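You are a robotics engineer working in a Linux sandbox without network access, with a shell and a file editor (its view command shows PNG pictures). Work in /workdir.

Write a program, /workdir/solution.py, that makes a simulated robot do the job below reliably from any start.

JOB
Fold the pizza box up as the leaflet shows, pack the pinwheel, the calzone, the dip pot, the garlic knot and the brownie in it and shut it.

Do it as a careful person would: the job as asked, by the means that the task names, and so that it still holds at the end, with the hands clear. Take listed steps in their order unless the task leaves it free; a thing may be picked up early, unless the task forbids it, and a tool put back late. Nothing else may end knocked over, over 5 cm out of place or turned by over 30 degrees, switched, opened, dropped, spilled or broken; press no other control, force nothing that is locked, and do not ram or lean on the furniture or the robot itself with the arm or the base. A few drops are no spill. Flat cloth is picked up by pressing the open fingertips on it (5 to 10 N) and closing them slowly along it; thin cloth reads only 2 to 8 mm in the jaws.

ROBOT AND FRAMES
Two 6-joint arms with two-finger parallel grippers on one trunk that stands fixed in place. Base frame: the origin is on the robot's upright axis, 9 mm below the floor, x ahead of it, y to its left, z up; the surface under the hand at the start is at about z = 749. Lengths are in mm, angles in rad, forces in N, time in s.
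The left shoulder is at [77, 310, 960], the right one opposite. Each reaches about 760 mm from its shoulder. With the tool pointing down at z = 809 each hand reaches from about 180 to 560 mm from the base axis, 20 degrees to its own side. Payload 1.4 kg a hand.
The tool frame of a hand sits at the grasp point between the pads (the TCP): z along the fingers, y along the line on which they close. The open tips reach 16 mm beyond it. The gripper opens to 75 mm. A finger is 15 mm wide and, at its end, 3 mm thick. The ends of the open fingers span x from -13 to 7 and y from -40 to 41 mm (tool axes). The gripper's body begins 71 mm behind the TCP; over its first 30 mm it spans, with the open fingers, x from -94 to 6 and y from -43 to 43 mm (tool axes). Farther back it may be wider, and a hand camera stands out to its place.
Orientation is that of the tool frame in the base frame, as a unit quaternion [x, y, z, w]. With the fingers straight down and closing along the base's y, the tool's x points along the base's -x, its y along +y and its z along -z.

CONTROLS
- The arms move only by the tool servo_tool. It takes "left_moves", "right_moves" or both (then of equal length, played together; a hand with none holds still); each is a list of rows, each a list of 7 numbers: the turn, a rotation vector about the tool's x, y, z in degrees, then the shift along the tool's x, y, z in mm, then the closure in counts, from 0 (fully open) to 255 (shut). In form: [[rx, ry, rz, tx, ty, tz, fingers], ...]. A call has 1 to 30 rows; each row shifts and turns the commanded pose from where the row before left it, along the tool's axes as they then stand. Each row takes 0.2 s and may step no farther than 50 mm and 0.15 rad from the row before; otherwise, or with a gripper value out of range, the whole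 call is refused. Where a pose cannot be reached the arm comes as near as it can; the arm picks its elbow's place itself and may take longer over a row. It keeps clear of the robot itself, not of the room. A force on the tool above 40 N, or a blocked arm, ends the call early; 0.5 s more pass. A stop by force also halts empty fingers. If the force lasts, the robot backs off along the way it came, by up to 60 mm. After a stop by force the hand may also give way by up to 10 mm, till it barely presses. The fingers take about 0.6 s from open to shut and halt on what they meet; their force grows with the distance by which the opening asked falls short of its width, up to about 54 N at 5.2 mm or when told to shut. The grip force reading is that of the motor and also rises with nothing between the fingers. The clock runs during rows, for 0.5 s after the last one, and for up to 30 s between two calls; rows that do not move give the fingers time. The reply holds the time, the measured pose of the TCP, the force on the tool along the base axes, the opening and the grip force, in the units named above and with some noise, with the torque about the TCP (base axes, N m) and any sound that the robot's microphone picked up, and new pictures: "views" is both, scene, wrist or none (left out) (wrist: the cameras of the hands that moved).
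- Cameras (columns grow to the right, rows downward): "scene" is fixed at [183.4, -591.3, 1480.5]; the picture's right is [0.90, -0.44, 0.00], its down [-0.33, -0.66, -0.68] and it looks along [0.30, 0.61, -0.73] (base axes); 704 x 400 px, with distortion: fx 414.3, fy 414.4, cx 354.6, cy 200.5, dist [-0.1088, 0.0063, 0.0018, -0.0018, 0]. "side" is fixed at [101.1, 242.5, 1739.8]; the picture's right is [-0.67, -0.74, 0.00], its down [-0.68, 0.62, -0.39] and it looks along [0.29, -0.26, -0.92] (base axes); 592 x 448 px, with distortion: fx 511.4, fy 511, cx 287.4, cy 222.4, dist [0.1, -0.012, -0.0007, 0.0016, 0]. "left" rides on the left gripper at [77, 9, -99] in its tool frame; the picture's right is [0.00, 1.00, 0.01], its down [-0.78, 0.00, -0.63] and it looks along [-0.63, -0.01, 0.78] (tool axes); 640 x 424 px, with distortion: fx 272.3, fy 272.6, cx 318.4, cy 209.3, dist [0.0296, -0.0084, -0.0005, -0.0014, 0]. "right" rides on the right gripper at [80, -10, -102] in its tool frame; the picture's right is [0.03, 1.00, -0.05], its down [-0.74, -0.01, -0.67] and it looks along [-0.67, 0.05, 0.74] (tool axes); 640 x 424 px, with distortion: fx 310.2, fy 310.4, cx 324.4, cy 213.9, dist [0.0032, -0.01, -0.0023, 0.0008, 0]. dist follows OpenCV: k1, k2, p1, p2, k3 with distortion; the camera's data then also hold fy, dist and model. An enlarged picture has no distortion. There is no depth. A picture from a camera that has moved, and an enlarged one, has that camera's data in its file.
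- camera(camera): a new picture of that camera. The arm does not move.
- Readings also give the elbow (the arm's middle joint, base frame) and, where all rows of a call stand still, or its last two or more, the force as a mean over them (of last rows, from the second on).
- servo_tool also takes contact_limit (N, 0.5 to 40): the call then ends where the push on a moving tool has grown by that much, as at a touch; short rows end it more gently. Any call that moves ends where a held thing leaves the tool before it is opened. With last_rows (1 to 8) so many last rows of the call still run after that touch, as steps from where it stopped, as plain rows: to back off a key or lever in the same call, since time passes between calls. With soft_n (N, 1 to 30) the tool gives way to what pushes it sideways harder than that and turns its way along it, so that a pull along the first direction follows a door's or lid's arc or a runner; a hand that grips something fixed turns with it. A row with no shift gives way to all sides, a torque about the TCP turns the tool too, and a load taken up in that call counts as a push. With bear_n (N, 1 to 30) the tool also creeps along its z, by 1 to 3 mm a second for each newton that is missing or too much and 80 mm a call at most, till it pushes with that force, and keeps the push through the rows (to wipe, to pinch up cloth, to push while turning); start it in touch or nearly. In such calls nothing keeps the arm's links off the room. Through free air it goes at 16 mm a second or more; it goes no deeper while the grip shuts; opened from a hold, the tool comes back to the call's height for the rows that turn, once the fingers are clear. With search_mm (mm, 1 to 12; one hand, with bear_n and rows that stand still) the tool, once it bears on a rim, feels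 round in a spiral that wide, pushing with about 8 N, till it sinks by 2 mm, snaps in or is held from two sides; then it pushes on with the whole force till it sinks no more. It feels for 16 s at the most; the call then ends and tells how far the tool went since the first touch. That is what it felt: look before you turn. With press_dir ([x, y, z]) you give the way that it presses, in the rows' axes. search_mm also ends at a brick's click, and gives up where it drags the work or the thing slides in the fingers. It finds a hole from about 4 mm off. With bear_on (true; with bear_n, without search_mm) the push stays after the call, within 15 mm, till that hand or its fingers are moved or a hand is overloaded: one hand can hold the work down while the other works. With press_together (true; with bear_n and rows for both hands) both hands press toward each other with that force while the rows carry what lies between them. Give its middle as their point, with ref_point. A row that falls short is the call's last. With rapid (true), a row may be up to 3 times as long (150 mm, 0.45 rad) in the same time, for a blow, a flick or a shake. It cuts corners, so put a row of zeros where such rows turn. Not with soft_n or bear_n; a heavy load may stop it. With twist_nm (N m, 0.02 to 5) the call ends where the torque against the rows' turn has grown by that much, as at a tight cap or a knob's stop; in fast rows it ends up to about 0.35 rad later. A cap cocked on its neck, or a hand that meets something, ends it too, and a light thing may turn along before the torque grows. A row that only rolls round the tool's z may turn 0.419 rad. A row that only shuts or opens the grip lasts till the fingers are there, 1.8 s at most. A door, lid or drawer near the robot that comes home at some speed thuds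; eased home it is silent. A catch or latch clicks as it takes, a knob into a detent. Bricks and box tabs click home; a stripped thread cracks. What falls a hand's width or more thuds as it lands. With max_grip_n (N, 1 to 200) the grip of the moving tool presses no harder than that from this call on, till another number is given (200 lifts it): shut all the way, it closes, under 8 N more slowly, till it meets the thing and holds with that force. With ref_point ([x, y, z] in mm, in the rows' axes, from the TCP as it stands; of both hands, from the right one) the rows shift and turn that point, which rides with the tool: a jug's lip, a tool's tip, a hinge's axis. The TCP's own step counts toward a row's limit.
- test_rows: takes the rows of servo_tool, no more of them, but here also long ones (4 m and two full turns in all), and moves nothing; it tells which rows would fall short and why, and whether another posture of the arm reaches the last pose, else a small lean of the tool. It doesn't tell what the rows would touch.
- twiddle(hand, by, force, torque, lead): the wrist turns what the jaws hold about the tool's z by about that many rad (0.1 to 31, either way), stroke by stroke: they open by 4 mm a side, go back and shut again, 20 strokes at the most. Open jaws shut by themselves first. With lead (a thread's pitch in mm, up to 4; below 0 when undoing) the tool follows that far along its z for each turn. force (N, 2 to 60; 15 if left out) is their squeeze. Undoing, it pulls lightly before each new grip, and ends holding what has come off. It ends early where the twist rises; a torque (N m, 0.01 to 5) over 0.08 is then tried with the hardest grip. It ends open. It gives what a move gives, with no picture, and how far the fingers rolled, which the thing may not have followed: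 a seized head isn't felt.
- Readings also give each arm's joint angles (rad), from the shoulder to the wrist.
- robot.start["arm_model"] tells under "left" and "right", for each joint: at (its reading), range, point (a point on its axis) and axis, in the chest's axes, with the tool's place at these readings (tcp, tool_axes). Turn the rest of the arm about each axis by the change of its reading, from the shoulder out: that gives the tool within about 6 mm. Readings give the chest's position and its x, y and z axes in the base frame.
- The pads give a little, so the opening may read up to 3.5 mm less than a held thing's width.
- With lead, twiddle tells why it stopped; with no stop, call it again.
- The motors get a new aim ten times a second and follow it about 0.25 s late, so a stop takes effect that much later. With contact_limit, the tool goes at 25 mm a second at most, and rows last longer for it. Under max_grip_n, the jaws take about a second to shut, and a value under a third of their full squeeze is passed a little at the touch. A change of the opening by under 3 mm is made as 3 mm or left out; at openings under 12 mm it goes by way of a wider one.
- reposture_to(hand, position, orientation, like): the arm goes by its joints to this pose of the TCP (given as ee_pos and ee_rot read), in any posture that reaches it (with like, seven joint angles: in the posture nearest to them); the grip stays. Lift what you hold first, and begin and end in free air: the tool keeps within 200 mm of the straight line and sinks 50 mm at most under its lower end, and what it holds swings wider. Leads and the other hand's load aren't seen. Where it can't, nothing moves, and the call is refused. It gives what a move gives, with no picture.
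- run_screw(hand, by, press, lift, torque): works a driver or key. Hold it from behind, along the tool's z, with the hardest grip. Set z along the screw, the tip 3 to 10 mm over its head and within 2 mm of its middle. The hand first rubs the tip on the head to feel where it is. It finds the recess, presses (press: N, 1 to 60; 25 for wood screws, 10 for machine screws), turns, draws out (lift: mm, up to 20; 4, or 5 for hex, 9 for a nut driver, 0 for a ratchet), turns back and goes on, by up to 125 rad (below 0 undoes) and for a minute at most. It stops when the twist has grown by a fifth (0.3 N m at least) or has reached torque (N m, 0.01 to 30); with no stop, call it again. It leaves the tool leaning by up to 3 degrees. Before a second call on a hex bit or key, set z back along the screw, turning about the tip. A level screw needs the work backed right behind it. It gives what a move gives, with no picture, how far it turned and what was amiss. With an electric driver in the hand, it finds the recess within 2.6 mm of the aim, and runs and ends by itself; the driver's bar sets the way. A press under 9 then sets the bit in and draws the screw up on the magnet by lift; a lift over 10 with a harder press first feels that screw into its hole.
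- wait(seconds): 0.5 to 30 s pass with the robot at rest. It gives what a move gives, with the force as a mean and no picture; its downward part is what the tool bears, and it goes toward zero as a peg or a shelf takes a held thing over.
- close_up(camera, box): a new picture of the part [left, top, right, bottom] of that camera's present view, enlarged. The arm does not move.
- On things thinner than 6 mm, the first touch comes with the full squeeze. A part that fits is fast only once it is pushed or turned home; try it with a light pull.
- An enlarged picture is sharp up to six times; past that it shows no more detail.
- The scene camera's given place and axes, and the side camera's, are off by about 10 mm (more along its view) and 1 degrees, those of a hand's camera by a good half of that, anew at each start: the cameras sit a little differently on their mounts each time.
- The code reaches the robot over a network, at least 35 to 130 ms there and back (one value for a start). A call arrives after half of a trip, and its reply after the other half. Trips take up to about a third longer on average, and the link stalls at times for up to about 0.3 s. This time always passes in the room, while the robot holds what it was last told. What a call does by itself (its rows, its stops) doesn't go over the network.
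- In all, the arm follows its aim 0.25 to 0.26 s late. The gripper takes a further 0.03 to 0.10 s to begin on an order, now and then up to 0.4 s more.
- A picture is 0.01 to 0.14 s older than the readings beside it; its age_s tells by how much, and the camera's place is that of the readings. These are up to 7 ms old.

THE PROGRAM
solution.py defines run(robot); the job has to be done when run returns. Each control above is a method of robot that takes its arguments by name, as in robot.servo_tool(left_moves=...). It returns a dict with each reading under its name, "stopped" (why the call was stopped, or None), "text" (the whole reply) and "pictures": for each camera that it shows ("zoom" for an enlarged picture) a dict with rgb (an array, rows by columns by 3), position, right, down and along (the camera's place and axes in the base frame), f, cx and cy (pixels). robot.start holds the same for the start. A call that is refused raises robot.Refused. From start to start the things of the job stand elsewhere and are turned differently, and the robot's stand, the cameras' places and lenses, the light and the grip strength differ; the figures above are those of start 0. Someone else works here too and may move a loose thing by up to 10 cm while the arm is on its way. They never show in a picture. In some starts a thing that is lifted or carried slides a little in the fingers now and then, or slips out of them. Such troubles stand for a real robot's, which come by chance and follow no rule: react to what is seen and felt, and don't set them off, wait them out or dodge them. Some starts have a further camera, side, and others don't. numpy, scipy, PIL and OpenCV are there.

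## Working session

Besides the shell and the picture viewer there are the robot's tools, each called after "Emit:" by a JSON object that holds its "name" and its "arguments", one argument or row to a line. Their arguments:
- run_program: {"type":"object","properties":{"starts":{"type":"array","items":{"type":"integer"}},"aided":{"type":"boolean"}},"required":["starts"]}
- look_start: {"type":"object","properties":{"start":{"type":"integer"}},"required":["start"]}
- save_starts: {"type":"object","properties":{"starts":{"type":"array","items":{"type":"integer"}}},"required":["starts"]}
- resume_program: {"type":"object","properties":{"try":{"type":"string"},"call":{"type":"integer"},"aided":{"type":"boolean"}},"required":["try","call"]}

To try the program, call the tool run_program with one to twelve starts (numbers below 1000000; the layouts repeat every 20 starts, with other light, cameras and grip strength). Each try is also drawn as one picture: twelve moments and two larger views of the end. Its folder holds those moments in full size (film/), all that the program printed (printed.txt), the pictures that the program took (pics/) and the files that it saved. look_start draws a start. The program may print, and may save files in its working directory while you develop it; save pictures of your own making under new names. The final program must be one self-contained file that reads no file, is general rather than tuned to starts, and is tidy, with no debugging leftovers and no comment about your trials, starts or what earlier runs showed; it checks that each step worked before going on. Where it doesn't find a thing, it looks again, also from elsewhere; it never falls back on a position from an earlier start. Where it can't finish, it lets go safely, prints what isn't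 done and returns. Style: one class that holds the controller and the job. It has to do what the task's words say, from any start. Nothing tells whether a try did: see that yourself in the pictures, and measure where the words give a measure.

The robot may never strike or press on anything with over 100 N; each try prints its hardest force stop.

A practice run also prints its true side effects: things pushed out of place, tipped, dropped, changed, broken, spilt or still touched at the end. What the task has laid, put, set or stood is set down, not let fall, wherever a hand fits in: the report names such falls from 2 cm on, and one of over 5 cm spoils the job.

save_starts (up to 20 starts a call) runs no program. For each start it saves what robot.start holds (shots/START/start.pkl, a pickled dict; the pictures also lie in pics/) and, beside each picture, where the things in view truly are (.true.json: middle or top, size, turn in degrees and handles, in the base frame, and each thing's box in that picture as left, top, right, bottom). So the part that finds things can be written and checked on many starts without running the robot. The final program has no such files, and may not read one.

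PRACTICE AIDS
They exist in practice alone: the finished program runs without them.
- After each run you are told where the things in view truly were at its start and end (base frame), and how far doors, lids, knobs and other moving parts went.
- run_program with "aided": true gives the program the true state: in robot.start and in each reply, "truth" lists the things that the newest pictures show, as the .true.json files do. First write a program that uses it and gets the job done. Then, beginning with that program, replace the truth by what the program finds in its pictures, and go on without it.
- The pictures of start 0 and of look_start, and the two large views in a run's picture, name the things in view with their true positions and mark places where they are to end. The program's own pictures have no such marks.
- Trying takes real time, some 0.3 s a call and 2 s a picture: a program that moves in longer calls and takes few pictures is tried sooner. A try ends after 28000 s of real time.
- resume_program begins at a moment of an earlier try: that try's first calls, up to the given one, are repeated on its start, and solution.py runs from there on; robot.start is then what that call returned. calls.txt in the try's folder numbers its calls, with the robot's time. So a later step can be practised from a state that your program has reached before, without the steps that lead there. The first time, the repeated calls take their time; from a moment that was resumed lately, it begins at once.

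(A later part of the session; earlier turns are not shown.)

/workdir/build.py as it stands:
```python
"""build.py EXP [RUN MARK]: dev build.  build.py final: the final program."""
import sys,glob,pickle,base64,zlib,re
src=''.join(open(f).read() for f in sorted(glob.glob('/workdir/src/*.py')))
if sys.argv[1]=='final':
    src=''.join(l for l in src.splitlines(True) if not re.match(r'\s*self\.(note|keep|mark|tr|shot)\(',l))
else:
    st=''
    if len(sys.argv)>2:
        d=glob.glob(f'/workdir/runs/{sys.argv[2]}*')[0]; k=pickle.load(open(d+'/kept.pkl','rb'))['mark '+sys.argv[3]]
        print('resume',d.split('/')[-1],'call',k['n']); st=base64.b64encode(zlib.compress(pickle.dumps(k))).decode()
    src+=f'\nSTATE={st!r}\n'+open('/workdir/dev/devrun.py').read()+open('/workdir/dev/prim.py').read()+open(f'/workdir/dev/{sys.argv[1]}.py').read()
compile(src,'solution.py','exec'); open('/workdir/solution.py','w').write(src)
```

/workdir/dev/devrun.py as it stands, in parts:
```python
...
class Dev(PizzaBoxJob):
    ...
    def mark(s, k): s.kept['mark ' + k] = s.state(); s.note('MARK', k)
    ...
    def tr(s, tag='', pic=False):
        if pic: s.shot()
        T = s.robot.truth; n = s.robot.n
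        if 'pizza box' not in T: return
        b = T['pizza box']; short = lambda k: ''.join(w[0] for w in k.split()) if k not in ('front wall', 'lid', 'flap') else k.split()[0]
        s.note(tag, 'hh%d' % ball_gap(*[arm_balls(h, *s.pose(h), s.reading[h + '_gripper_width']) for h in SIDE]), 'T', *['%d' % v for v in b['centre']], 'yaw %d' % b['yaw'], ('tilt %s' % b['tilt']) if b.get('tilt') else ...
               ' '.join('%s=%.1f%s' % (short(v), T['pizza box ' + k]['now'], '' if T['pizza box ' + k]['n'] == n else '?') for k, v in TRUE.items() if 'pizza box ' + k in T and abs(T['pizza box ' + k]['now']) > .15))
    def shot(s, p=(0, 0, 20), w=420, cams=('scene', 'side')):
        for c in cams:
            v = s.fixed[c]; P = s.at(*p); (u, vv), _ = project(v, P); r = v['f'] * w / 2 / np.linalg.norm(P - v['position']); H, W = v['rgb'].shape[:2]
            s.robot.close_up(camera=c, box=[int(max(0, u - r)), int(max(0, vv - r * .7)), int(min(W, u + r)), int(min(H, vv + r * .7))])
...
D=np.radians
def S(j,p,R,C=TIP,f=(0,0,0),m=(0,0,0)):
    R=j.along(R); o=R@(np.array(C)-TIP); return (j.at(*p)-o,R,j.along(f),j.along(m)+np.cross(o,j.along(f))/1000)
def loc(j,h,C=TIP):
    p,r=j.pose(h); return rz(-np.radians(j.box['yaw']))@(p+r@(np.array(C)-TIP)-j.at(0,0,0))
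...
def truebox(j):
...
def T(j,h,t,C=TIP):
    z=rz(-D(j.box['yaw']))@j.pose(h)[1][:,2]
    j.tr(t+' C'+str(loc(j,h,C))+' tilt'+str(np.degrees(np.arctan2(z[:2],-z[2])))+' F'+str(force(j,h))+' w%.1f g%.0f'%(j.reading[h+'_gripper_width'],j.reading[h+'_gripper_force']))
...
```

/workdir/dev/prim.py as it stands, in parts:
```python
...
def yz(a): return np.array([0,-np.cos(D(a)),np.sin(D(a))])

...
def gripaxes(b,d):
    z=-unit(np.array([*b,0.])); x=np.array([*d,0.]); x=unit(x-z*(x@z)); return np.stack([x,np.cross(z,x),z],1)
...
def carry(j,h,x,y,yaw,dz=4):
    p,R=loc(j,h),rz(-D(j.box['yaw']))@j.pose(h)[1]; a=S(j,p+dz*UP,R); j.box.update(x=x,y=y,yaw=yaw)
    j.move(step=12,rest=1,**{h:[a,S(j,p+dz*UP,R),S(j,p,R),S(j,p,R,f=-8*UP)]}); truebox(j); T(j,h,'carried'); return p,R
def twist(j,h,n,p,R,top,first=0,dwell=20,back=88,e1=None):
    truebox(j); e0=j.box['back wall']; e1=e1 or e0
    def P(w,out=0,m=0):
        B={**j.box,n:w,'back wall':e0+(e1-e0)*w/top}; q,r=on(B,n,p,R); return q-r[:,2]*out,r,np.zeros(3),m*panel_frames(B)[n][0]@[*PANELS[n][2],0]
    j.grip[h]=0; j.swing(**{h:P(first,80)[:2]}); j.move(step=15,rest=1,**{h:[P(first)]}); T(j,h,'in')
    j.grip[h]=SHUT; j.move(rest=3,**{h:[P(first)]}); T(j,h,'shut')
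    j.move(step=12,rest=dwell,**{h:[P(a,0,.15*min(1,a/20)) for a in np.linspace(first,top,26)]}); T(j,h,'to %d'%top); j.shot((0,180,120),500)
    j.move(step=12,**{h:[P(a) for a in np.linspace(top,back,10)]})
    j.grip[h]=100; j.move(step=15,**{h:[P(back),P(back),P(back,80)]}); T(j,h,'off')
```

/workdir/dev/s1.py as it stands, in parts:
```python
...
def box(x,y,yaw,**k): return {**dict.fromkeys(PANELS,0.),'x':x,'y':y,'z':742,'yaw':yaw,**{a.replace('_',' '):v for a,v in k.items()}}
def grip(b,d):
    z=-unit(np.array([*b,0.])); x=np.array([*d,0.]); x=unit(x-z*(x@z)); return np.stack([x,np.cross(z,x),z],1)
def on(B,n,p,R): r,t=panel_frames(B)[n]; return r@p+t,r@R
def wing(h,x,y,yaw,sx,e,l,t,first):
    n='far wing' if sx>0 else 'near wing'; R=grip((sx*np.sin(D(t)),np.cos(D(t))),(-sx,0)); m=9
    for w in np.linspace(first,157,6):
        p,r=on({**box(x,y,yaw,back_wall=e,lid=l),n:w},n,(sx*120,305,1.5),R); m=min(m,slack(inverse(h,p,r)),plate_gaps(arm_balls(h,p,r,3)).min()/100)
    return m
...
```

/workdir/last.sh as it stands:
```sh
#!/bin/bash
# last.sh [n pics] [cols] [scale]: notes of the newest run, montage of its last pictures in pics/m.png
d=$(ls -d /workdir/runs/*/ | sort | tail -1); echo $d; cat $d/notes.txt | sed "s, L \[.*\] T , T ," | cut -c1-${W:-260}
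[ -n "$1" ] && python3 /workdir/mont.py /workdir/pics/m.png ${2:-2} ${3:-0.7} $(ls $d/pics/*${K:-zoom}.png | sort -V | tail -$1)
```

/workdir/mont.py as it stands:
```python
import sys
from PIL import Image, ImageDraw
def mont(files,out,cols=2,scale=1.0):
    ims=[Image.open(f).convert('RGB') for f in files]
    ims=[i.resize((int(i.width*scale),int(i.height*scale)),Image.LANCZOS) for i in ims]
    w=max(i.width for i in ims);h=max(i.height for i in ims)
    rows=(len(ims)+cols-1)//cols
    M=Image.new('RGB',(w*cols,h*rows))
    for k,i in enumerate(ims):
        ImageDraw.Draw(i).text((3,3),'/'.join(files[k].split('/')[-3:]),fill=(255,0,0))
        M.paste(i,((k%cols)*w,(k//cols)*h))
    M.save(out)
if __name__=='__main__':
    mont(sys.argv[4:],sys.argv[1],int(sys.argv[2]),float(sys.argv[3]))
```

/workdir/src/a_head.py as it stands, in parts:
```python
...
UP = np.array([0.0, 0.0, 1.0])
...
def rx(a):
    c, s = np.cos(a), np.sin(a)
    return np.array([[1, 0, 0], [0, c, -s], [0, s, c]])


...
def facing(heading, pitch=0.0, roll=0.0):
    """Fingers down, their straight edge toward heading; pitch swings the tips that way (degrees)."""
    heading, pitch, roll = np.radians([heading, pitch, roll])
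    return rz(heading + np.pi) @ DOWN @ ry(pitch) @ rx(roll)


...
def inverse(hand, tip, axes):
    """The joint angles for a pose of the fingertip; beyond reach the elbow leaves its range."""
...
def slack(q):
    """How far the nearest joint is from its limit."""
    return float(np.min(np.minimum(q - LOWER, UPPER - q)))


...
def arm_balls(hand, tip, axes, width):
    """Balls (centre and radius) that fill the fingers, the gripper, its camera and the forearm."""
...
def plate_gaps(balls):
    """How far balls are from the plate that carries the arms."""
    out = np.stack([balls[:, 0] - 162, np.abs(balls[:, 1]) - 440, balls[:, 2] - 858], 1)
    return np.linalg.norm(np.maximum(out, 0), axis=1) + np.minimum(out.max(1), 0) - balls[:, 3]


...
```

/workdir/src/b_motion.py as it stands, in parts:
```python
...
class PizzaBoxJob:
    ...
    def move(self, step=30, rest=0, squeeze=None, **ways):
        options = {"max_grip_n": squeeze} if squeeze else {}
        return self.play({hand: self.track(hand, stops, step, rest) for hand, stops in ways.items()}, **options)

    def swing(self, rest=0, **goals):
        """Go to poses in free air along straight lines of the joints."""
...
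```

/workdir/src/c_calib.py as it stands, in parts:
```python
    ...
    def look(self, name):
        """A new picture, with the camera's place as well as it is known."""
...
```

Emit:
{"name": "resume_program", "arguments": {
  "try": "031_start7",
  "call": 393,
  "aided": true
}}

```text
start 7: the program ran to its end; ended at 552 s after 31 calls; force stops 1, the hardest at 95 N; side effects: pizza box front is still touched; pizza box inner is still touched; picture: runs/032_start7/film.png
truly, at the start (base frame, mm): pizza box middle [386.0, -83.0, 740.0], turned 7.0 degrees; pinwheel middle [600.0, 184.0, 751.0], turned -176.0 degrees; pizza box inside top [386.0, -82.0, 741.0], turned 7.0 degrees; calzone middle [612.0, 118.0, 755.0], turned 172.0 degrees; dip pot middle [587.0, -102.0, 753.0], turned -140.0 degrees; garlic knot middle [599.0, -34.0, 755.0], turned -100.0 degrees; brownie middle [594.0, 47.0, 754.0], turned 64.0 degrees; pizza box left side middle [265.0, -99.0, 740.0], turned to 0.0 degrees (shut 90.0, open 0.0); pizza box left front ear middle [281.0, -225.0, 740.0], turned to -0.0 degrees (shut 90.0, open 0.0); pizza box lid middle [355.0, 164.0, 740.0], turned to 0.0 degrees (shut 90.0, open 0.0); pizza box left lid wing middle [243.0, 153.0, 740.0], turned to 0.0 degrees (shut 90.0, open 0.0); pizza box front wall middle [402.0, -210.0, 740.0], turned to -0.0 degrees (shut 90.0, open 0.0); pizza box back wall middle [370.0, 43.0, 740.0], turned to -0.0 degrees (shut 90.0, open 0.0); pizza box wall top middle [406.0, -238.0, 740.0], turned to -0.0 degrees (shut 90.0, open 0.0); pizza box left back ear middle [249.0, 27.0, 740.0], turned to 0.0 degrees (shut 90.0, open 0.0); pizza box inner wall middle [409.0, -267.0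, 740.0], turned to 0.0 degrees (shut 90.0, open 0.0)
truly, at the end (base frame, mm): pizza box middle [330.0, -129.0, 740.0], turned 11.0 degrees; pinwheel middle [601.0, 184.0, 751.0], turned -176.0 degrees; pizza box inside top [330.0, -127.0, 741.0], turned 11.0 degrees; calzone middle [613.0, 118.0, 755.0], turned 173.0 degrees; dip pot middle [589.0, -102.0, 753.0], turned -140.0 degrees; garlic knot middle [601.0, -34.0, 755.0], turned -99.0 degrees; brownie middle [595.0, 47.0, 754.0], turned 64.0 degrees; pizza box inner wall middle [348.0, -222.0, 767.0], turned to 102.4 degrees (shut 90.0, open 0.0); pizza box front wall middle [350.0, -229.0, 765.0], turned to 89.7 degrees (shut 90.0, open 0.0); pizza box wall top middle [349.0, -226.0, 791.0], turned to 77.9 degrees (shut 90.0, open 0.0); pizza box right front ear middle [474.0, -212.0, 763.0], turned to -66.8 degrees (shut 90.0, open 0.0); pizza box right side middle [427.0, -110.0, 765.0], turned to 85.3 degrees (shut 90.0, open 0.0); pizza box left side middle [235.0, -148.0, 765.0], turned to 90.3 degrees (shut 90.0, open 0.0); pizza box right back ear middle [379.0, -17.0, 767.0], turned to 85.4 degrees (shut 90.0, open 0.0); pizza box left back ear middle [244.0, -44.0, 765.0], turned to 86.7 degrees (shut 90.0, open 0.0); pizza box back wall middle [305.0, -4.0, 740.0], turned to 0.1 degrees (shut 90.0, open 0.0)
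truly, parts that move: pizza box left side turns from 90 (shut) to 0 (open) degrees: 0 at the start, 0 to 90.4 on the way, 90.3 at the end; pizza box left front ear turns from 90 (shut) to 0 (open) degrees: -0 at the start, -0 to 89.6 on the way, 89.6 at the end; pizza box lid turns from 90 (shut) to 0 (open) degrees: 0 at the start, -1.5 to 6 on the way, 6 at the end; pizza box left lid wing turns from 90 (shut) to 0 (open) degrees: 0 at the start, 0 to 0 on the way, 0 at the end; pizza box front wall turns from 90 (shut) to 0 (open) degrees: -0 at the start, -0 to 90.6 on the way, 89.7 at the end; pizza box back wall turns from 90 (shut) to 0 (open) degrees: -0 at the start, -0.1 to 0.3 on the way, 0.1 at the end; pizza box wall top turns from 90 (shut) to 0 (open) degrees: -0 at the start, -0 to 98.8 on the way, 77.9 at the end; pizza box left back ear turns from 90 (shut) to 0 (open) degrees: 0 at the start, 0 to 86.7 on the way, 86.7 at the end
```

```bash
cd /workdir && ./last.sh 10 4 0.55 | sed 's/ns=.*front=/front=/'
```

```text
/workdir/runs/032_start7/
[395 518s] !! stopped in row 2 (left hand): the force on the tool passed its limit at 95 N (the readings are from after the stop); the commanded pose is now the measured one [stopped in row 2 (left hand): the force on the tool passed its limit at 95 N (the rea
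[401 523s] grip C[  2.7 -98.1  24.1] tilt[0.4 0.2] F[-0.6  0.4 -9.1] w8.7 g50 hh54 T 381 -70 740 yaw 9   front=89.7 wt=77.9 iw=102.5
[403 526s] carried C[  3.  -98.2  22.8] tilt[0.2 0.3] F[ -0.4  -0.7 -15.4] w8.7 g50 hh71 T 330 -126 740 yaw 12   front=89.6 wt=77.9 iw=102.5
[403 526s] MARK carried
[407 534s] tilt C[ 53.3 409.3   1.8] tilt[  1.1 -35. ] F[-0.1 -1.   0.1] w74.7 g0 hh422 T 331 -128 749 yaw 11 tilt 5  front=89.7 wt=77.7 iw=102.7 lid=-1.5
[409 535s] under C[ 58.1 379.6   2.3] tilt[  2.1 -32.7] F[-0.1 -2.3 -1.2] w74.7 g0 hh392 T 331 -128 749 yaw 11 tilt 5  front=89.7 wt=77.7 iw=102.7 lid=-1.5
[413 537s] arc C[ 59.8 373.6  44.7] tilt[  3.1 -33.6] F[-2.3 -2.2  2.3] w75.0 g1 hh369 T 331 -129 740 yaw 11   front=89.7 wt=77.9 iw=102.5 lid=6.0 flap=0.2
[415 540s] arc 50 C[ 54.1 275.4 205. ] tilt[  1.4 -35.7] F[-1.6 -0.4 -1.6] w74.7 g0 hh269 T 330 -129 740 yaw 11   front=89.7 wt=77.9 iw=102.5 lid=6.0? flap=0.2?
[417 542s] arc 97 C[ 53.9  70.3 265.8] tilt[  1.1 -35.4] F[-0.9  0.3 -1.1] w74.7 g0 hh67 T 330 -129 740 yaw 11   front=89.7 wt=77.9 iw=102.5 lid=6.0? flap=0.2?
[423 552s] off C[ 52.8 310.4 294.5] tilt[  1.6 -35.5] F[-1.8 -0.4 -1.5] w74.7 g0 hh307 T 330 -129 740 yaw 11   front=89.7 wt=77.9 iw=102.4 lid=6.0? flap=0.2?
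[423 552s] MARK raised
[423 552s] OUT OF RANGE left [157.5  77.1 143.6  43.6 -38.2 -84.3]
[424 552s]     twist(j,h,n,(sx*120,305,1.5),gripaxes((sx*np.sin(D(22)),np.cos(D(22))),(-sx,0)),157); j.mark(n)
    j.grip[h]=0; j.swing(**{h:P(first,80)[:2]}); j.move(step=15,rest=1,**{h:[P(first)]}); T(j,h,'in')
    return self.play(tracks)
    raise Trouble(verdict[verdict.find("("):])
<run_path>.Trouble: (row 25: the arm would meet the robot's body; short by 13.0 mm and 0.07 rad; no clear posture reaches the last pose from here)
```

View /workdir/pics/m.png

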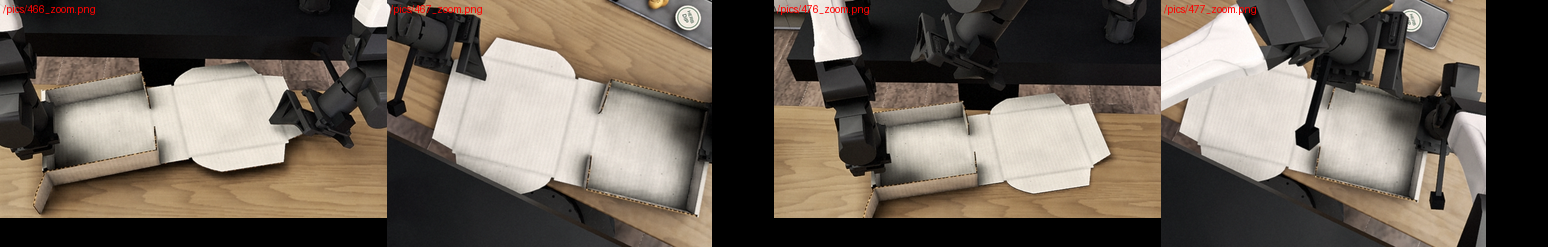

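```bash
cd /workdir; cat > dev/x3.py <<'EOF'
def experiment(j):
    p,R=loc(j,'right'),facing(180)
    h='left'; RL=rx(D(-35))@facing(180); C=(1.5,37.5,15); j.grip[h]=0
    j.swing(left=S(j,(40,405,80),RL,C)[:2]); j.move(step=12,rest=1,left=[S(j,(40,405,6),RL,C)]); j.move(step=5,rest=1,right=[S(j,p,rx(D(10))@R,f=-5*UP,m=(.1,0,0))]); T(j,h,'tilt',C)
    j.move(step=10,rest=1,left=[S(j,(40,362,6),RL,C)]); j.shot((0,180,40),600);  T(j,h,'under',C)
    H=np.array([40,101.5,1.5]); L=286-32
    j.move(step=15,left=[S(j,H+L*yz(180-10),RL,C)],right=[S(j,p,R,f=-10*UP)]); T(j,h,'arc',C)
    for aa in ((20,30,40,50),(60,70,80,90,97)):
        j.move(step=20,left=[S(j,H+L*yz(180-a),RL,C) for a in aa],right=[S(j,p,R,f=-10*UP,m=(-.12,0,0))]); T(j,h,'arc %d'%aa[-1],C)
    j.move(step=25,rest=15,left=[S(j,H+L*yz(180-97),RL,C)]); j.shot((0,100,120),600); T(j,h,'top',C)
    j.move(step=25,left=[S(j,H+L*yz(180-a),RL,C) for a in (85,70,55,40)]+[S(j,H+330*yz(140),RL,C),S(j,H+360*yz(125),RL,C)],right=[S(j,p,R,f=-10*UP)]); j.look('side'); T(j,h,'off',C); j.mark('raised')
    for sx,n in ((-1,'near wing'),(1,'far wing')):
        twist(j,h,n,(sx*120,305,1.5),gripaxes((sx*np.sin(D(22)),np.cos(D(22))),(-sx,0)),157); j.look('scene'); j.mark(n)
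    twist(j,h,'flap',(0,362,1.5),gripaxes((-.3,1),(-1,0)),100,back=58,e1=30); j.look('scene'); j.tr(); j.mark('flap')
EOF
python3 build.py x3 032 carried
```

```text
resume 032_start7 call 403
```

Emit:
{"name": "resume_program", "arguments": {
  "try": "032_start7",
  "call": 403,
  "aided": true
}}

```text
start 7: the program ran to its end; ended at 555 s after 24 calls; force stops 1, the hardest at 95 N; side effects: pizza box front is still touched; pizza box inner is still touched; picture: runs/033_start7/film.png
truly, at the start (base frame, mm): pizza box middle [386.0, -83.0, 740.0], turned 7.0 degrees; pinwheel middle [600.0, 184.0, 751.0], turned -176.0 degrees; pizza box inside top [386.0, -82.0, 741.0], turned 7.0 degrees; calzone middle [612.0, 118.0, 755.0], turned 172.0 degrees; dip pot middle [587.0, -102.0, 753.0], turned -140.0 degrees; garlic knot middle [599.0, -34.0, 755.0], turned -100.0 degrees; brownie middle [594.0, 47.0, 754.0], turned 64.0 degrees; pizza box left side middle [265.0, -99.0, 740.0], turned to 0.0 degrees (shut 90.0, open 0.0); pizza box left front ear middle [281.0, -225.0, 740.0], turned to -0.0 degrees (shut 90.0, open 0.0); pizza box lid middle [355.0, 164.0, 740.0], turned to 0.0 degrees (shut 90.0, open 0.0); pizza box left lid wing middle [243.0, 153.0, 740.0], turned to 0.0 degrees (shut 90.0, open 0.0); pizza box front wall middle [402.0, -210.0, 740.0], turned to -0.0 degrees (shut 90.0, open 0.0); pizza box back wall middle [370.0, 43.0, 740.0], turned to -0.0 degrees (shut 90.0, open 0.0); pizza box wall top middle [406.0, -238.0, 740.0], turned to -0.0 degrees (shut 90.0, open 0.0); pizza box left back ear middle [249.0, 27.0, 740.0], turned to 0.0 degrees (shut 90.0, open 0.0); pizza box inner wall middle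 [409.0, -267.0, 740.0], turned to 0.0 degrees (shut 90.0, open 0.0)
truly, at the end (base frame, mm): pizza box middle [333.0, -129.0, 740.0], turned 11.0 degrees; pinwheel middle [601.0, 184.0, 751.0], turned -176.0 degrees; pizza box inside top [333.0, -127.0, 741.0], turned 11.0 degrees; calzone middle [613.0, 118.0, 755.0], turned 173.0 degrees; dip pot middle [589.0, -102.0, 753.0], turned -140.0 degrees; garlic knot middle [601.0, -34.0, 755.0], turned -99.0 degrees; brownie middle [595.0, 47.0, 754.0], turned 64.0 degrees; pizza box inner wall middle [352.0, -222.0, 767.0], turned to 102.5 degrees (shut 90.0, open 0.0); pizza box front wall middle [353.0, -229.0, 765.0], turned to 89.7 degrees (shut 90.0, open 0.0); pizza box wall top middle [352.0, -225.0, 791.0], turned to 77.9 degrees (shut 90.0, open 0.0); pizza box right front ear middle [477.0, -211.0, 764.0], turned to -69.3 degrees (shut 90.0, open 0.0); pizza box right side middle [429.0, -110.0, 765.0], turned to 87.5 degrees (shut 90.0, open 0.0); pizza box left side middle [238.0, -148.0, 765.0], turned to 90.3 degrees (shut 90.0, open 0.0); pizza box right back ear middle [381.0, -17.0, 766.0], turned to 85.4 degrees (shut 90.0, open 0.0); pizza box left back ear middle [247.0, -44.0, 765.0], turned to 86.7 degrees (shut 90.0, open 0.0); pizza box back wall middle [308.0, -4.0, 740.0], turned to 0.1 degrees (shut 90.0, open 0.0)
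truly, parts that move: pizza box left side turns from 90 (shut) to 0 (open) degrees: 0 at the start, 0 to 90.3 on the way, 90.3 at the end; pizza box left front ear turns from 90 (shut) to 0 (open) degrees: -0 at the start, -0 to 89.6 on the way, 89.6 at the end; pizza box lid turns from 90 (shut) to 0 (open) degrees: 0 at the start, -1.4 to 7.5 on the way, 7.5 at the end; pizza box left lid wing turns from 90 (shut) to 0 (open) degrees: 0 at the start, 0 to 0 on the way, 0 at the end; pizza box front wall turns from 90 (shut) to 0 (open) degrees: -0 at the start, -0 to 89.7 on the way, 89.7 at the end; pizza box back wall turns from 90 (shut) to 0 (open) degrees: -0 at the start, -0.1 to 0.1 on the way, 0.1 at the end; pizza box wall top turns from 90 (shut) to 0 (open) degrees: -0 at the start, -0 to 77.9 on the way, 77.9 at the end; pizza box left back ear turns from 90 (shut) to 0 (open) degrees: 0 at the start, 0 to 86.7 on the way, 86.7 at the end
```

```bash
cd /workdir && ./last.sh 10 4 0.55 | sed 's/ns=.*iw=[0-9.?]*//'
```

```text
/workdir/runs/033_start7/
[409 535s] tilt C[ 43.  405.    4.1] tilt[  1.1 -35. ] F[-0.4 -1.1 -0.4] w74.7 g0 hh424 T 334 -130 753 yaw 11 tilt 7   lid=-1.4
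[413 537s] under C[ 43.8 362.9   4.3] tilt[  1.5 -35.4] F[-0.8 -1.6 -3.2] w74.7 g0 hh383 T 334 -130 753 yaw 11 tilt 7   lid=-1.4
[415 539s] arc C[ 46.4 355.7  43.2] tilt[  2.2 -34.9] F[-2.  -0.9 -0.9] w75.0 g0 hh353 T 333 -129 740 yaw 11    lid=7.5 flap=0.6
[417 542s] arc 50 C[ 43.4 267.  195. ] tilt[  1.7 -35.4] F[-1.5 -0.4 -1.6] w74.7 g0 hh261 T 333 -129 740 yaw 11    lid=7.5? flap=0.6?
[419 546s] arc 97 C[ 43.5  72.2 252.3] tilt[  1.3 -35.4] F[-0.9  0.4 -0.8] w74.7 g0 hh65 T 333 -129 740 yaw 11    lid=7.5? flap=0.6?
[423 550s] top C[ 43.1  73.  252.1] tilt[  1.3 -34.9] F[-1.5  1.1  1.7] w74.7 g0 hh65 T 333 -129 740 yaw 11    lid=7.5? flap=0.6?
[426 555s] off C[ 45.3 308.7 295.4] tilt[  2.6 -35.9] F[-2.2  0.6 -0.6] w74.7 g0 hh306 T 333 -129 740 yaw 11    lid=7.5? flap=0.6?
[426 555s] MARK raised
[426 555s] OUT OF RANGE left [157.3  74.6 146.4  41.7 -37.9 -82.8]
[427 555s]     twist(j,h,n,(sx*120,305,1.5),gripaxes((sx*np.sin(D(22)),np.cos(D(22))),(-sx,0)),157); j.look('scene'); j.mark(n)
    j.grip[h]=0; j.swing(**{h:P(first,80)[:2]}); j.move(step=15,rest=1,**{h:[P(first)]}); T(j,h,'in')
    return self.play(tracks)
    raise Trouble(verdict[verdict.find("("):])
<run_path>.Trouble: (row 25: the arm would meet the robot's body; short by 16.0 mm and 0.07 rad; no clear posture reaches the last pose from here)
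```

```bash
cd /workdir && ls runs/033_start7/film runs/033_start7/pics; python3 mont.py pics/m.png 2 1.0 $(ls runs/033_start7/pics/*zoom.png | sort -V | head -2)
```

```text
runs/033_start7/film:
00_516s.png
01_516s.png
02_516s.png
03_546s.png
04_546s.png
05_546s.png
06_546s.png
07_546s.png
08_546s.png
09_555s.png
10_555s.png
11_555s.png

runs/033_start7/pics:
469_zoom.json
469_zoom.png
470_zoom.json
470_zoom.png
480_zoom.json
480_zoom.png
481_zoom.json
481_zoom.png
484_side.json
484_side.png
```

View /workdir/pics/m.png

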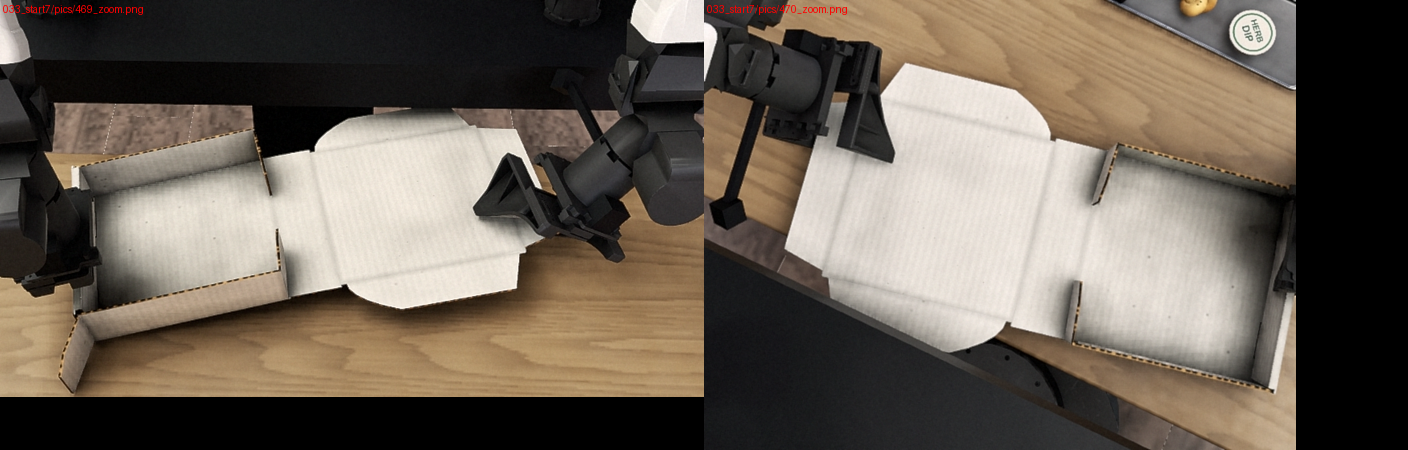

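View /workdir/runs/033_start7/film.png

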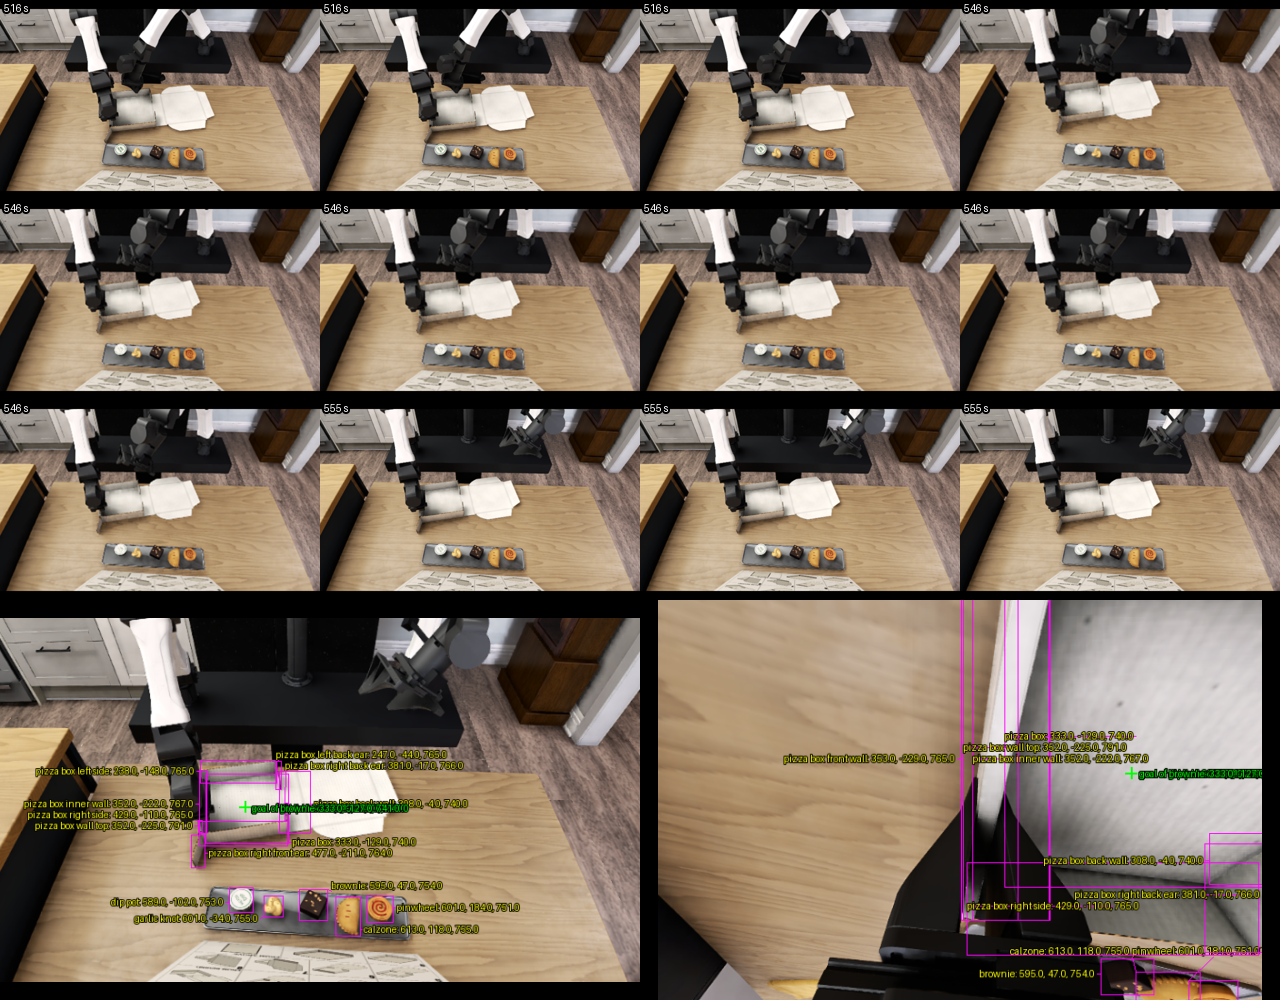

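```bash
cd /workdir; python3 - <<'EOF'
s=open('dev/x3.py').read()
s=s.replace("p,R=loc(j,'right'),facing(180)","p,R=carry(j,'right',350,-130,3)")
s=s.replace("j.mark('raised')","carry(j,'right',350,-140,15); j.mark('raised')")
open('dev/x3.py','w').write(s)
EOF
python3 build.py x3 032 carried
```

```text
resume 032_start7 call 403
```

Emit:
{"name": "resume_program", "arguments": {
  "try": "032_start7",
  "call": 403,
  "aided": true
}}

```text
start 7: the program ran to its end; ended at 558 s after 28 calls; force stops 0; side effects: pizza box front is still touched; pizza box inner is still touched; pizza box left dust is still touched; picture: runs/034_start7/film.png
truly, at the start (base frame, mm): pizza box middle [386.0, -83.0, 740.0], turned 7.0 degrees; pinwheel middle [600.0, 184.0, 751.0], turned -176.0 degrees; pizza box inside top [386.0, -82.0, 741.0], turned 7.0 degrees; calzone middle [612.0, 118.0, 755.0], turned 172.0 degrees; dip pot middle [587.0, -102.0, 753.0], turned -140.0 degrees; garlic knot middle [599.0, -34.0, 755.0], turned -100.0 degrees; brownie middle [594.0, 47.0, 754.0], turned 64.0 degrees; pizza box left side middle [265.0, -99.0, 740.0], turned to 0.0 degrees (shut 90.0, open 0.0); pizza box left front ear middle [281.0, -225.0, 740.0], turned to -0.0 degrees (shut 90.0, open 0.0); pizza box lid middle [355.0, 164.0, 740.0], turned to 0.0 degrees (shut 90.0, open 0.0); pizza box left lid wing middle [243.0, 153.0, 740.0], turned to 0.0 degrees (shut 90.0, open 0.0); pizza box front wall middle [402.0, -210.0, 740.0], turned to -0.0 degrees (shut 90.0, open 0.0); pizza box back wall middle [370.0, 43.0, 740.0], turned to -0.0 degrees (shut 90.0, open 0.0); pizza box wall top middle [406.0, -238.0, 740.0], turned to -0.0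 degrees (shut 90.0, open 0.0); pizza box left back ear middle [249.0, 27.0, 740.0], turned to 0.0 degrees (shut 90.0, open 0.0); pizza box inner wall middle [409.0, -267.0, 740.0], turned to 0.0 degrees (shut 90.0, open 0.0)
truly, at the end (base frame, mm): pizza box middle [357.0, -137.0, 740.0], turned 13.0 degrees; pinwheel middle [601.0, 184.0, 751.0], turned -176.0 degrees; pizza box inside top [357.0, -135.0, 741.0], turned 13.0 degrees; calzone middle [613.0, 118.0, 755.0], turned 173.0 degrees; dip pot middle [589.0, -102.0, 753.0], turned -140.0 degrees; garlic knot middle [601.0, -34.0, 755.0], turned -99.0 degrees; brownie middle [595.0, 47.0, 754.0], turned 64.0 degrees; pizza box inner wall middle [379.0, -230.0, 767.0], turned to 102.4 degrees (shut 90.0, open 0.0); pizza box front wall middle [380.0, -236.0, 765.0], turned to 89.7 degrees (shut 90.0, open 0.0); pizza box wall top middle [380.0, -233.0, 791.0], turned to 78.0 degrees (shut 90.0, open 0.0); pizza box left front ear middle [314.0, -248.0, 765.0], turned to 89.6 degrees (shut 90.0, open 0.0); pizza box right front ear middle [504.0, -215.0, 764.0], turned to -68.9 degrees (shut 90.0, open 0.0); pizza box right side middle [453.0, -115.0, 765.0], turned to 87.1 degrees (shut 90.0, open 0.0); pizza box left side middle [264.0, -159.0, 765.0], turned to 90.3 degrees (shut 90.0, open 0.0); pizza box right back ear middle [402.0, -25.0, 766.0], turned to 87.6 degrees (shut 90.0, open 0.0); pizza box left back ear middle [269.0, -56.0, 765.0], turned to 89.5 degrees (shut 90.0, open 0.0)
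truly, parts that move: pizza box left side turns from 90 (shut) to 0 (open) degrees: 0 at the start, 0 to 90.3 on the way, 90.3 at the end; pizza box left front ear turns from 90 (shut) to 0 (open) degrees: -0 at the start, -0 to 89.6 on the way, 89.6 at the end; pizza box lid turns from 90 (shut) to 0 (open) degrees: 0 at the start, -2.5 to 14.3 on the way, 10.1 at the end; pizza box left lid wing turns from 90 (shut) to 0 (open) degrees: 0 at the start, 0 to 0 on the way, 0 at the end; pizza box front wall turns from 90 (shut) to 0 (open) degrees: -0 at the start, -0 to 90 on the way, 89.7 at the end; pizza box back wall turns from 90 (shut) to 0 (open) degrees: -0 at the start, -0.2 to -0 on the way, -0.2 at the end; pizza box wall top turns from 90 (shut) to 0 (open) degrees: -0 at the start, -0 to 78.1 on the way, 78 at the end; pizza box left back ear turns from 90 (shut) to 0 (open) degrees: 0 at the start, 0 to 89.5 on the way, 89.5 at the end
```

```bash
cd /workdir && ./last.sh 8 4 0.55 | sed 's/ns=.*iw=[0-9.?]*//'
```

```text
/workdir/runs/034_start7/
[405 528s] carried C[  2.7 -97.6  22.9] tilt[0.1 0.3] F[ -0.1   0.5 -15. ] w8.7 g50 hh84 T 351 -128 740 yaw 4    bw=-0.2
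[411 537s] tilt C[ 43.4 405.9   4.2] tilt[  0.9 -35. ] F[-0.3 -2.  -1.4] w74.7 g0 hh426 T 352 -130 755 yaw 4 tilt 8   bw=-0.2? lid=-2.2
[415 539s] under C[ 45.  365.5   4.4] tilt[  1.3 -34.9] F[-0.3 -2.1 -1.3] w74.7 g0 hh386 T 352 -130 755 yaw 4 tilt 9   bw=-0.2? lid=-2.5
[417 540s] arc C[ 45.7 356.9  44.3] tilt[  1.8 -34.8] F[-1.6 -1.3  0.3] w75.0 g1 hh353 T 352 -131 740 yaw 4    bw=-0.2? lid=7.5 flap=0.6
[419 544s] arc 50 C[ 44.8 271.7 190.5] tilt[  2.1 -34.3] F[-2.1  0.1  1.3] w75.0 g0 hh266 T 352 -131 741 yaw 4 tilt 1   bw=-0.2? lid=14.3 flap=1.9
[421 547s] arc 97 C[ 42.7  73.7 252.6] tilt[  1.4 -35. ] F[-1.2  0.6 -0.5] w74.7 g0 hh67 T 352 -131 740 yaw 4    bw=-0.2? lid=11.8 flap=1.9
[425 551s] top C[ 42.3  74.4 252.1] tilt[  1.4 -34.6] F[-1.9  1.3  2.3] w74.7 g0 hh67 T 352 -131 740 yaw 4    bw=-0.2? lid=10.1 flap=1.9
[428 556s] off C[ 42.  309.9 297.9] tilt[  2.4 -35.6] F[-2.3  0.  -1.1] w74.7 g0 hh308 T 352 -131 740 yaw 4    bw=-0.2? lid=10.1? flap=1.4
[430 558s] carried C[  3.1 -97.9  22.2] tilt[0.5 0.3] F[ -0.3  -1.  -13.6] w8.7 g50 hh307 T 357 -137 740 yaw 13    bw=-0.2? lid=10.1? flap=1.4?
[430 558s] MARK raised
[430 558s] OUT OF RANGE left [170.2  71.4 152.8  33.9 -48.4 -77.4]
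[431 558s]     twist(j,h,n,(sx*120,305,1.5),gripaxes((sx*np.sin(D(22)),np.cos(D(22))),(-sx,0)),157); j.look('scene'); j.mark(n)
    j.grip[h]=0; j.swing(**{h:P(first,80)[:2]}); j.move(step=15,rest=1,**{h:[P(first)]}); T(j,h,'in')
    return self.play(tracks)
    raise Trouble(verdict[verdict.find("("):])
<run_path>.Trouble: (row 29: the arm would meet the robot's body; short by 14.0 mm and 0.07 rad; no clear posture reaches the last pose from here)
```

```bash
cd /workdir && python3 - <<'EOF'
s=open('dev/prim.py').read()
s=s.replace("truebox(j); e0=j.box['back wall']","truebox(j); j.box.update({'back wall':48,'lid':2,'flap':1}); e0=j.box['back wall']")
open('dev/prim.py','w').write(s)
EOF
cat > dev/x3.py <<'EOF'
def experiment(j):
    h='left'; j.shot((0,180,120),500)
    for sx,n in ((-1,'near wing'),(1,'far wing')):
        twist(j,h,n,(sx*120,305,1.5),gripaxes((sx*np.sin(D(22)),np.cos(D(22))),(-sx,0)),157); j.look('scene'); j.mark(n)
    twist(j,h,'flap',(0,362,1.5),gripaxes((-.3,1),(-1,0)),100,back=58,e1=30); j.shot((0,180,120),500); j.tr(); j.mark('flap')
EOF
python3 build.py x3 034 raised
```

```text
resume 034_start7 call 430
```

Emit:
{"name": "resume_program", "arguments": {
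  "try": "034_start7",
  "call": 430,
  "aided": true
}}

```text
start 7: the program ran to its end; ended at 642 s after 56 calls; force stops 0; side effects: pizza box front is still touched; pizza box inner is still touched; pizza box left dust is still touched; picture: runs/035_start7/film.png
truly, at the start (base frame, mm): pizza box middle [386.0, -83.0, 740.0], turned 7.0 degrees; pinwheel middle [600.0, 184.0, 751.0], turned -176.0 degrees; pizza box inside top [386.0, -82.0, 741.0], turned 7.0 degrees; calzone middle [612.0, 118.0, 755.0], turned 172.0 degrees; dip pot middle [587.0, -102.0, 753.0], turned -140.0 degrees; garlic knot middle [599.0, -34.0, 755.0], turned -100.0 degrees; brownie middle [594.0, 47.0, 754.0], turned 64.0 degrees; pizza box left side middle [265.0, -99.0, 740.0], turned to 0.0 degrees (shut 90.0, open 0.0); pizza box left front ear middle [281.0, -225.0, 740.0], turned to -0.0 degrees (shut 90.0, open 0.0); pizza box lid middle [355.0, 164.0, 740.0], turned to 0.0 degrees (shut 90.0, open 0.0); pizza box left lid wing middle [243.0, 153.0, 740.0], turned to 0.0 degrees (shut 90.0, open 0.0); pizza box front wall middle [402.0, -210.0, 740.0], turned to -0.0 degrees (shut 90.0, open 0.0); pizza box back wall middle [370.0, 43.0, 740.0], turned to -0.0 degrees (shut 90.0, open 0.0); pizza box wall top middle [406.0, -238.0, 740.0], turned to -0.0 degrees (shut 90.0, open 0.0); pizza box left back ear middle [249.0, 27.0, 740.0], turned to 0.0 degrees (shut 90.0, open 0.0); pizza box inner wall middle [409.0, -267.0, 740.0], turned to 0.0 degrees (shut 90.0, open 0.0)
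truly, at the end (base frame, mm): pizza box middle [357.0, -137.0, 740.0], turned 13.0 degrees; pinwheel middle [601.0, 184.0, 751.0], turned -176.0 degrees; pizza box inside top [357.0, -136.0, 741.0], turned 13.0 degrees; calzone middle [613.0, 118.0, 755.0], turned 173.0 degrees; dip pot middle [589.0, -102.0, 753.0], turned -140.0 degrees; garlic knot middle [601.0, -34.0, 755.0], turned -99.0 degrees; brownie middle [595.0, 47.0, 754.0], turned 64.0 degrees; pizza box inner wall middle [379.0, -230.0, 767.0], turned to 102.4 degrees (shut 90.0, open 0.0); pizza box front wall middle [381.0, -236.0, 765.0], turned to 89.7 degrees (shut 90.0, open 0.0); pizza box wall top middle [380.0, -233.0, 791.0], turned to 78.0 degrees (shut 90.0, open 0.0); pizza box left front ear middle [314.0, -248.0, 765.0], turned to 89.6 degrees (shut 90.0, open 0.0); pizza box right front ear middle [504.0, -215.0, 764.0], turned to -68.9 degrees (shut 90.0, open 0.0); pizza box lid flap middle [283.0, 184.0, 874.0], turned to 1.4 degrees (shut 90.0, open 0.0); pizza box right side middle [453.0, -115.0, 765.0], turned to 87.1 degrees (shut 90.0, open 0.0); pizza box left side middle [264.0, -159.0, 765.0], turned to 90.3 degrees (shut 90.0, open 0.0); pizza box lid middle [306.0, 86.0, 815.0], turned to -1.1 degrees (shut 90.0, open 0.0)
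truly, parts that move: pizza box left side turns from 90 (shut) to 0 (open) degrees: 0 at the start, 0 to 90.3 on the way, 90.3 at the end; pizza box left front ear turns from 90 (shut) to 0 (open) degrees: -0 at the start, -0 to 89.6 on the way, 89.6 at the end; pizza box lid turns from 90 (shut) to 0 (open) degrees: 0 at the start, -2.5 to 14.3 on the way, -1.1 at the end; pizza box left lid wing turns from 90 (shut) to 0 (open) degrees: 0 at the start, 0 to 0.7 on the way, 0.7 at the end; pizza box front wall turns from 90 (shut) to 0 (open) degrees: -0 at the start, -0 to 90 on the way, 89.7 at the end; pizza box back wall turns from 90 (shut) to 0 (open) degrees: -0 at the start, -0.2 to -0 on the way, -0.2 at the end; pizza box wall top turns from 90 (shut) to 0 (open) degrees: -0 at the start, -0 to 78.1 on the way, 78 at the end; pizza box left back ear turns from 90 (shut) to 0 (open) degrees: 0 at the start, 0 to 89.5 on the way, 89.5 at the end
```

```bash
cd /workdir && ./last.sh 10 4 0.55 | sed 's/ns=.*iw=[0-9.?]*//'
```

```text
/workdir/runs/035_start7/
[438 568s] in C[-116.2  234.   154.3] tilt[ 29.5 -40.6] F[ 0.4 -1.7 -3.2] w74.7 g0 hh288 T 357 -137 740 yaw 13    lid=-1.1 nw=0.7 flap=1.4?
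[440 570s] shut C[-116.4  233.2  154.7] tilt[ 29.3 -40.7] F[-5.6  6.   2.2] w0.0 g36 hh314 T 357 -137 740 yaw 13    lid=-1.1 nw=0.7 flap=1.4?
[444 580s] to 157 C[-67.6 225.  159.3] tilt[-22.6 -30.7] F[0.8 0.6 3.7] w0.0 g37 hh250 T 357 -137 740 yaw 13    lid=-1.1 nw=0.7 flap=1.4
[450 588s] off C[-92.8 233.7 245.4] tilt[  2.2 -18.6] F[-2.   2.9  9.6] w45.6 g0 hh219 T 357 -137 740 yaw 13    lid=-1.1? nw=0.7 flap=1.4
[451 588s] MARK near wing
[451 588s] OUT OF RANGE left [ -1.9  59.1  37.4 103.8  41.3   0.4]
[455 595s] in C[124.3 236.6 153.4] tilt[-26.6 -39.8] F[-0.4 -1.8  0.7] w74.7 g0 hh269 T 357 -137 740 yaw 13    lid=-1.1 nw=0.7? flap=1.4?
[457 597s] shut C[124.9 236.1 156.1] tilt[-26.5 -39.8] F[-1.7 -1.3  0.5] w0.0 g34 hh293 T 357 -137 740 yaw 13    lid=-1.1? nw=0.7? flap=1.4
[461 608s] to 157 C[ 71.4 226.1 163.7] tilt[ 24.8 -31.6] F[-2.4  0.2  1.9] w0.0 g34 hh259 T 357 -137 740 yaw 13    lid=-1.1 nw=0.7? flap=1.4
[467 616s] off C[ 96.1 234.4 249.8] tilt[  1.  -18.7] F[-2.1  1.6  8.2] w45.6 g0 hh227 T 357 -137 740 yaw 13    lid=-1.1? nw=0.7? flap=1.4
[468 616s] MARK far wing
[472 624s] in C[  3.8 272.7 199.9] tilt[ 22.9 -40.7] F[ 1.9 -7.  -7.9] w74.7 g0 hh301 T 357 -137 740 yaw 13    lid=-1.1 nw=0.7? flap=1.4
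[474 625s] shut C[  3.8 271.6 200.1] tilt[ 22.8 -40.6] F[-0.8 -1.6 -2.4] w0.0 g38 hh332 T 357 -137 740 yaw 13    lid=-1.1 nw=0.7? flap=1.4
[478 636s] to 100 C[  3.7 302.2 140.4] tilt[22.6 42.3] F[-0.9 -2.8  4.8] w0.0 g39 hh146 T 357 -137 740 yaw 13    lid=-1.1 nw=0.7? flap=1.4
[484 642s] off C[-19.7 279.7 242.6] tilt[17.7  7.3] F[-2.1 -0.1 10.7] w45.6 g0 hh243 T 357 -137 740 yaw 13    lid=-1.1 nw=0.7? flap=1.4
[486 642s]  hh243 T 357 -137 740 yaw 13    lid=-1.1 nw=0.7? flap=1.4
[486 642s] MARK flap
```

```bash
cd /workdir; python3 - <<'EOF'
s=open('dev/s1.py').read()
s=s[:s.index('def wing')]+'''
def ok(h,p,r,w): return min(slack(inverse(h,p,r)),plate_gaps(arm_balls(h,p,r,w)).min()/100)
def wing(h,x,y,yaw,sx,e0,e1,t,first=0,flip=1):
    n='far wing' if sx>0 else 'near wing'; R=grip((sx*np.sin(D(t)),np.cos(D(t))),(-sx*flip,flip*1e-3)); m=9
    for w,e in zip(np.linspace(first,157,6),(e0,(e0+e1)/2,e1,e1,e1,e1)):
        p,r=on({**box(x,y,yaw,back_wall=e),n:w},n,(sx*120,305,1.5),R); m=min(m,ok(h,p,r,3))
        if w==first: m=min(m,ok(h,p,r,60),ok(h,p-50*r[:,2],r,60))
    return m
def flap(h,x,y,yaw,e0,e1,t,top=100):
    R=grip((-np.sin(D(t)),np.cos(D(t))),(-1,0)); m=9
    for w,e in zip(np.linspace(0,top,5),np.linspace(e0,e1,5)):
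        p,r=on(box(x,y,yaw,back_wall=e,flap=w),'flap',(0,362,1.5),R); m=min(m,ok(h,p,r,3))
        if w==0: m=min(m,ok(h,p,r,60),ok(h,p-50*r[:,2],r,60))
    return m
if __name__=='__main__':
 for x in (320,350,380):
  for yaw in (0,13,25):
    print(x,yaw,end=': ')
    for y in (-275,-200,-137,-50):
        print('%d[n%3d/%3d f%3d/%3d fl%3d]'%(y,*np.degrees([max(wing('left',x,y,yaw,-1,31,e,22) for e in (35,50,65)),wing('left',x,y,yaw,-1,31,50,22,25),max(wing('left',x,y,yaw,1,31,e,22) for e in (35,50,65)),wing('left',x,y,yaw,1,31,40,22,25),max(flap('left',x,y,yaw,31,30,t) for t in (0,20,40))])),end=' ')
    print()
'''
open('dev/s1.py','w').write(s)
EOF
python3 dev/s1.py
```

```text
320 0: -275[n-21/ -5 f-13/-10 fl  1] -200[n-34/ -5 f-25/-20 fl  8] -137[n-69/ -9 f-32/-27 fl 20] -50[n-21/-60 f-39/-34 fl 21] 
320 13: -275[n-21/-14 f 26/ 36 fl-10] -200[n-21/-14 f 22/ 24 fl -1] -137[n-21/-14 f  7/ 14 fl  4] -50[n-29/-34 f -9/  0 fl 20] 
320 25: -275[n-22/-14 f 28/ 35 fl-22] -200[n-22/-14 f 26/ 24 fl -8] -137[n-22/-14 f 26/ 13 fl  0] -50[n-22/-14 f  9/  5 fl  0] 
350 0: -275[n-21/  0 f-14/-10 fl  7] -200[n-21/  0 f-25/-19 fl  8] -137[n-47/ -4 f-32/-26 fl 20] -50[n-21/-41 f-39/-33 fl 24] 
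350 13: -275[n-21/ -9 f 26/ 33 fl -9] -200[n-21/ -9 f 16/ 21 fl -2] -137[n-21/ -9 f  2/  9 fl  8] -50[n-21/-32 f-16/ -5 fl 21] 
350 25: -275[n-22/-14 f 28/ 38 fl-27] -200[n-22/-14 f 26/ 26 fl -9] -137[n-22/-14 f 26/ 16 fl -2] -50[n-22/-14 f  7/  7 fl  6] 
380 0: -275[n-12/  6 f-15/-11 fl 13] -200[n-13/  4 f-25/-19 fl 11] -137[n-39/ -1 f-31/-26 fl 21] -50[n-36/-56 f-38/-32 fl 26] 
380 13: -275[n-21/ -5 f 26/ 26 fl -9] -200[n-21/ -5 f  9/ 14 fl -3] -137[n-21/ -5 f -5/  3 fl  8] -50[n-75/-18 f-29/-13 fl 22] 
380 25: -275[n-21/-14 f 28/ 38 fl-29] -200[n-21/-14 f 26/ 29 fl -8] -137[n-21/-14 f 26/ 19 fl -5] -50[n-21/-14 f  4/ 11 fl  8] 
```

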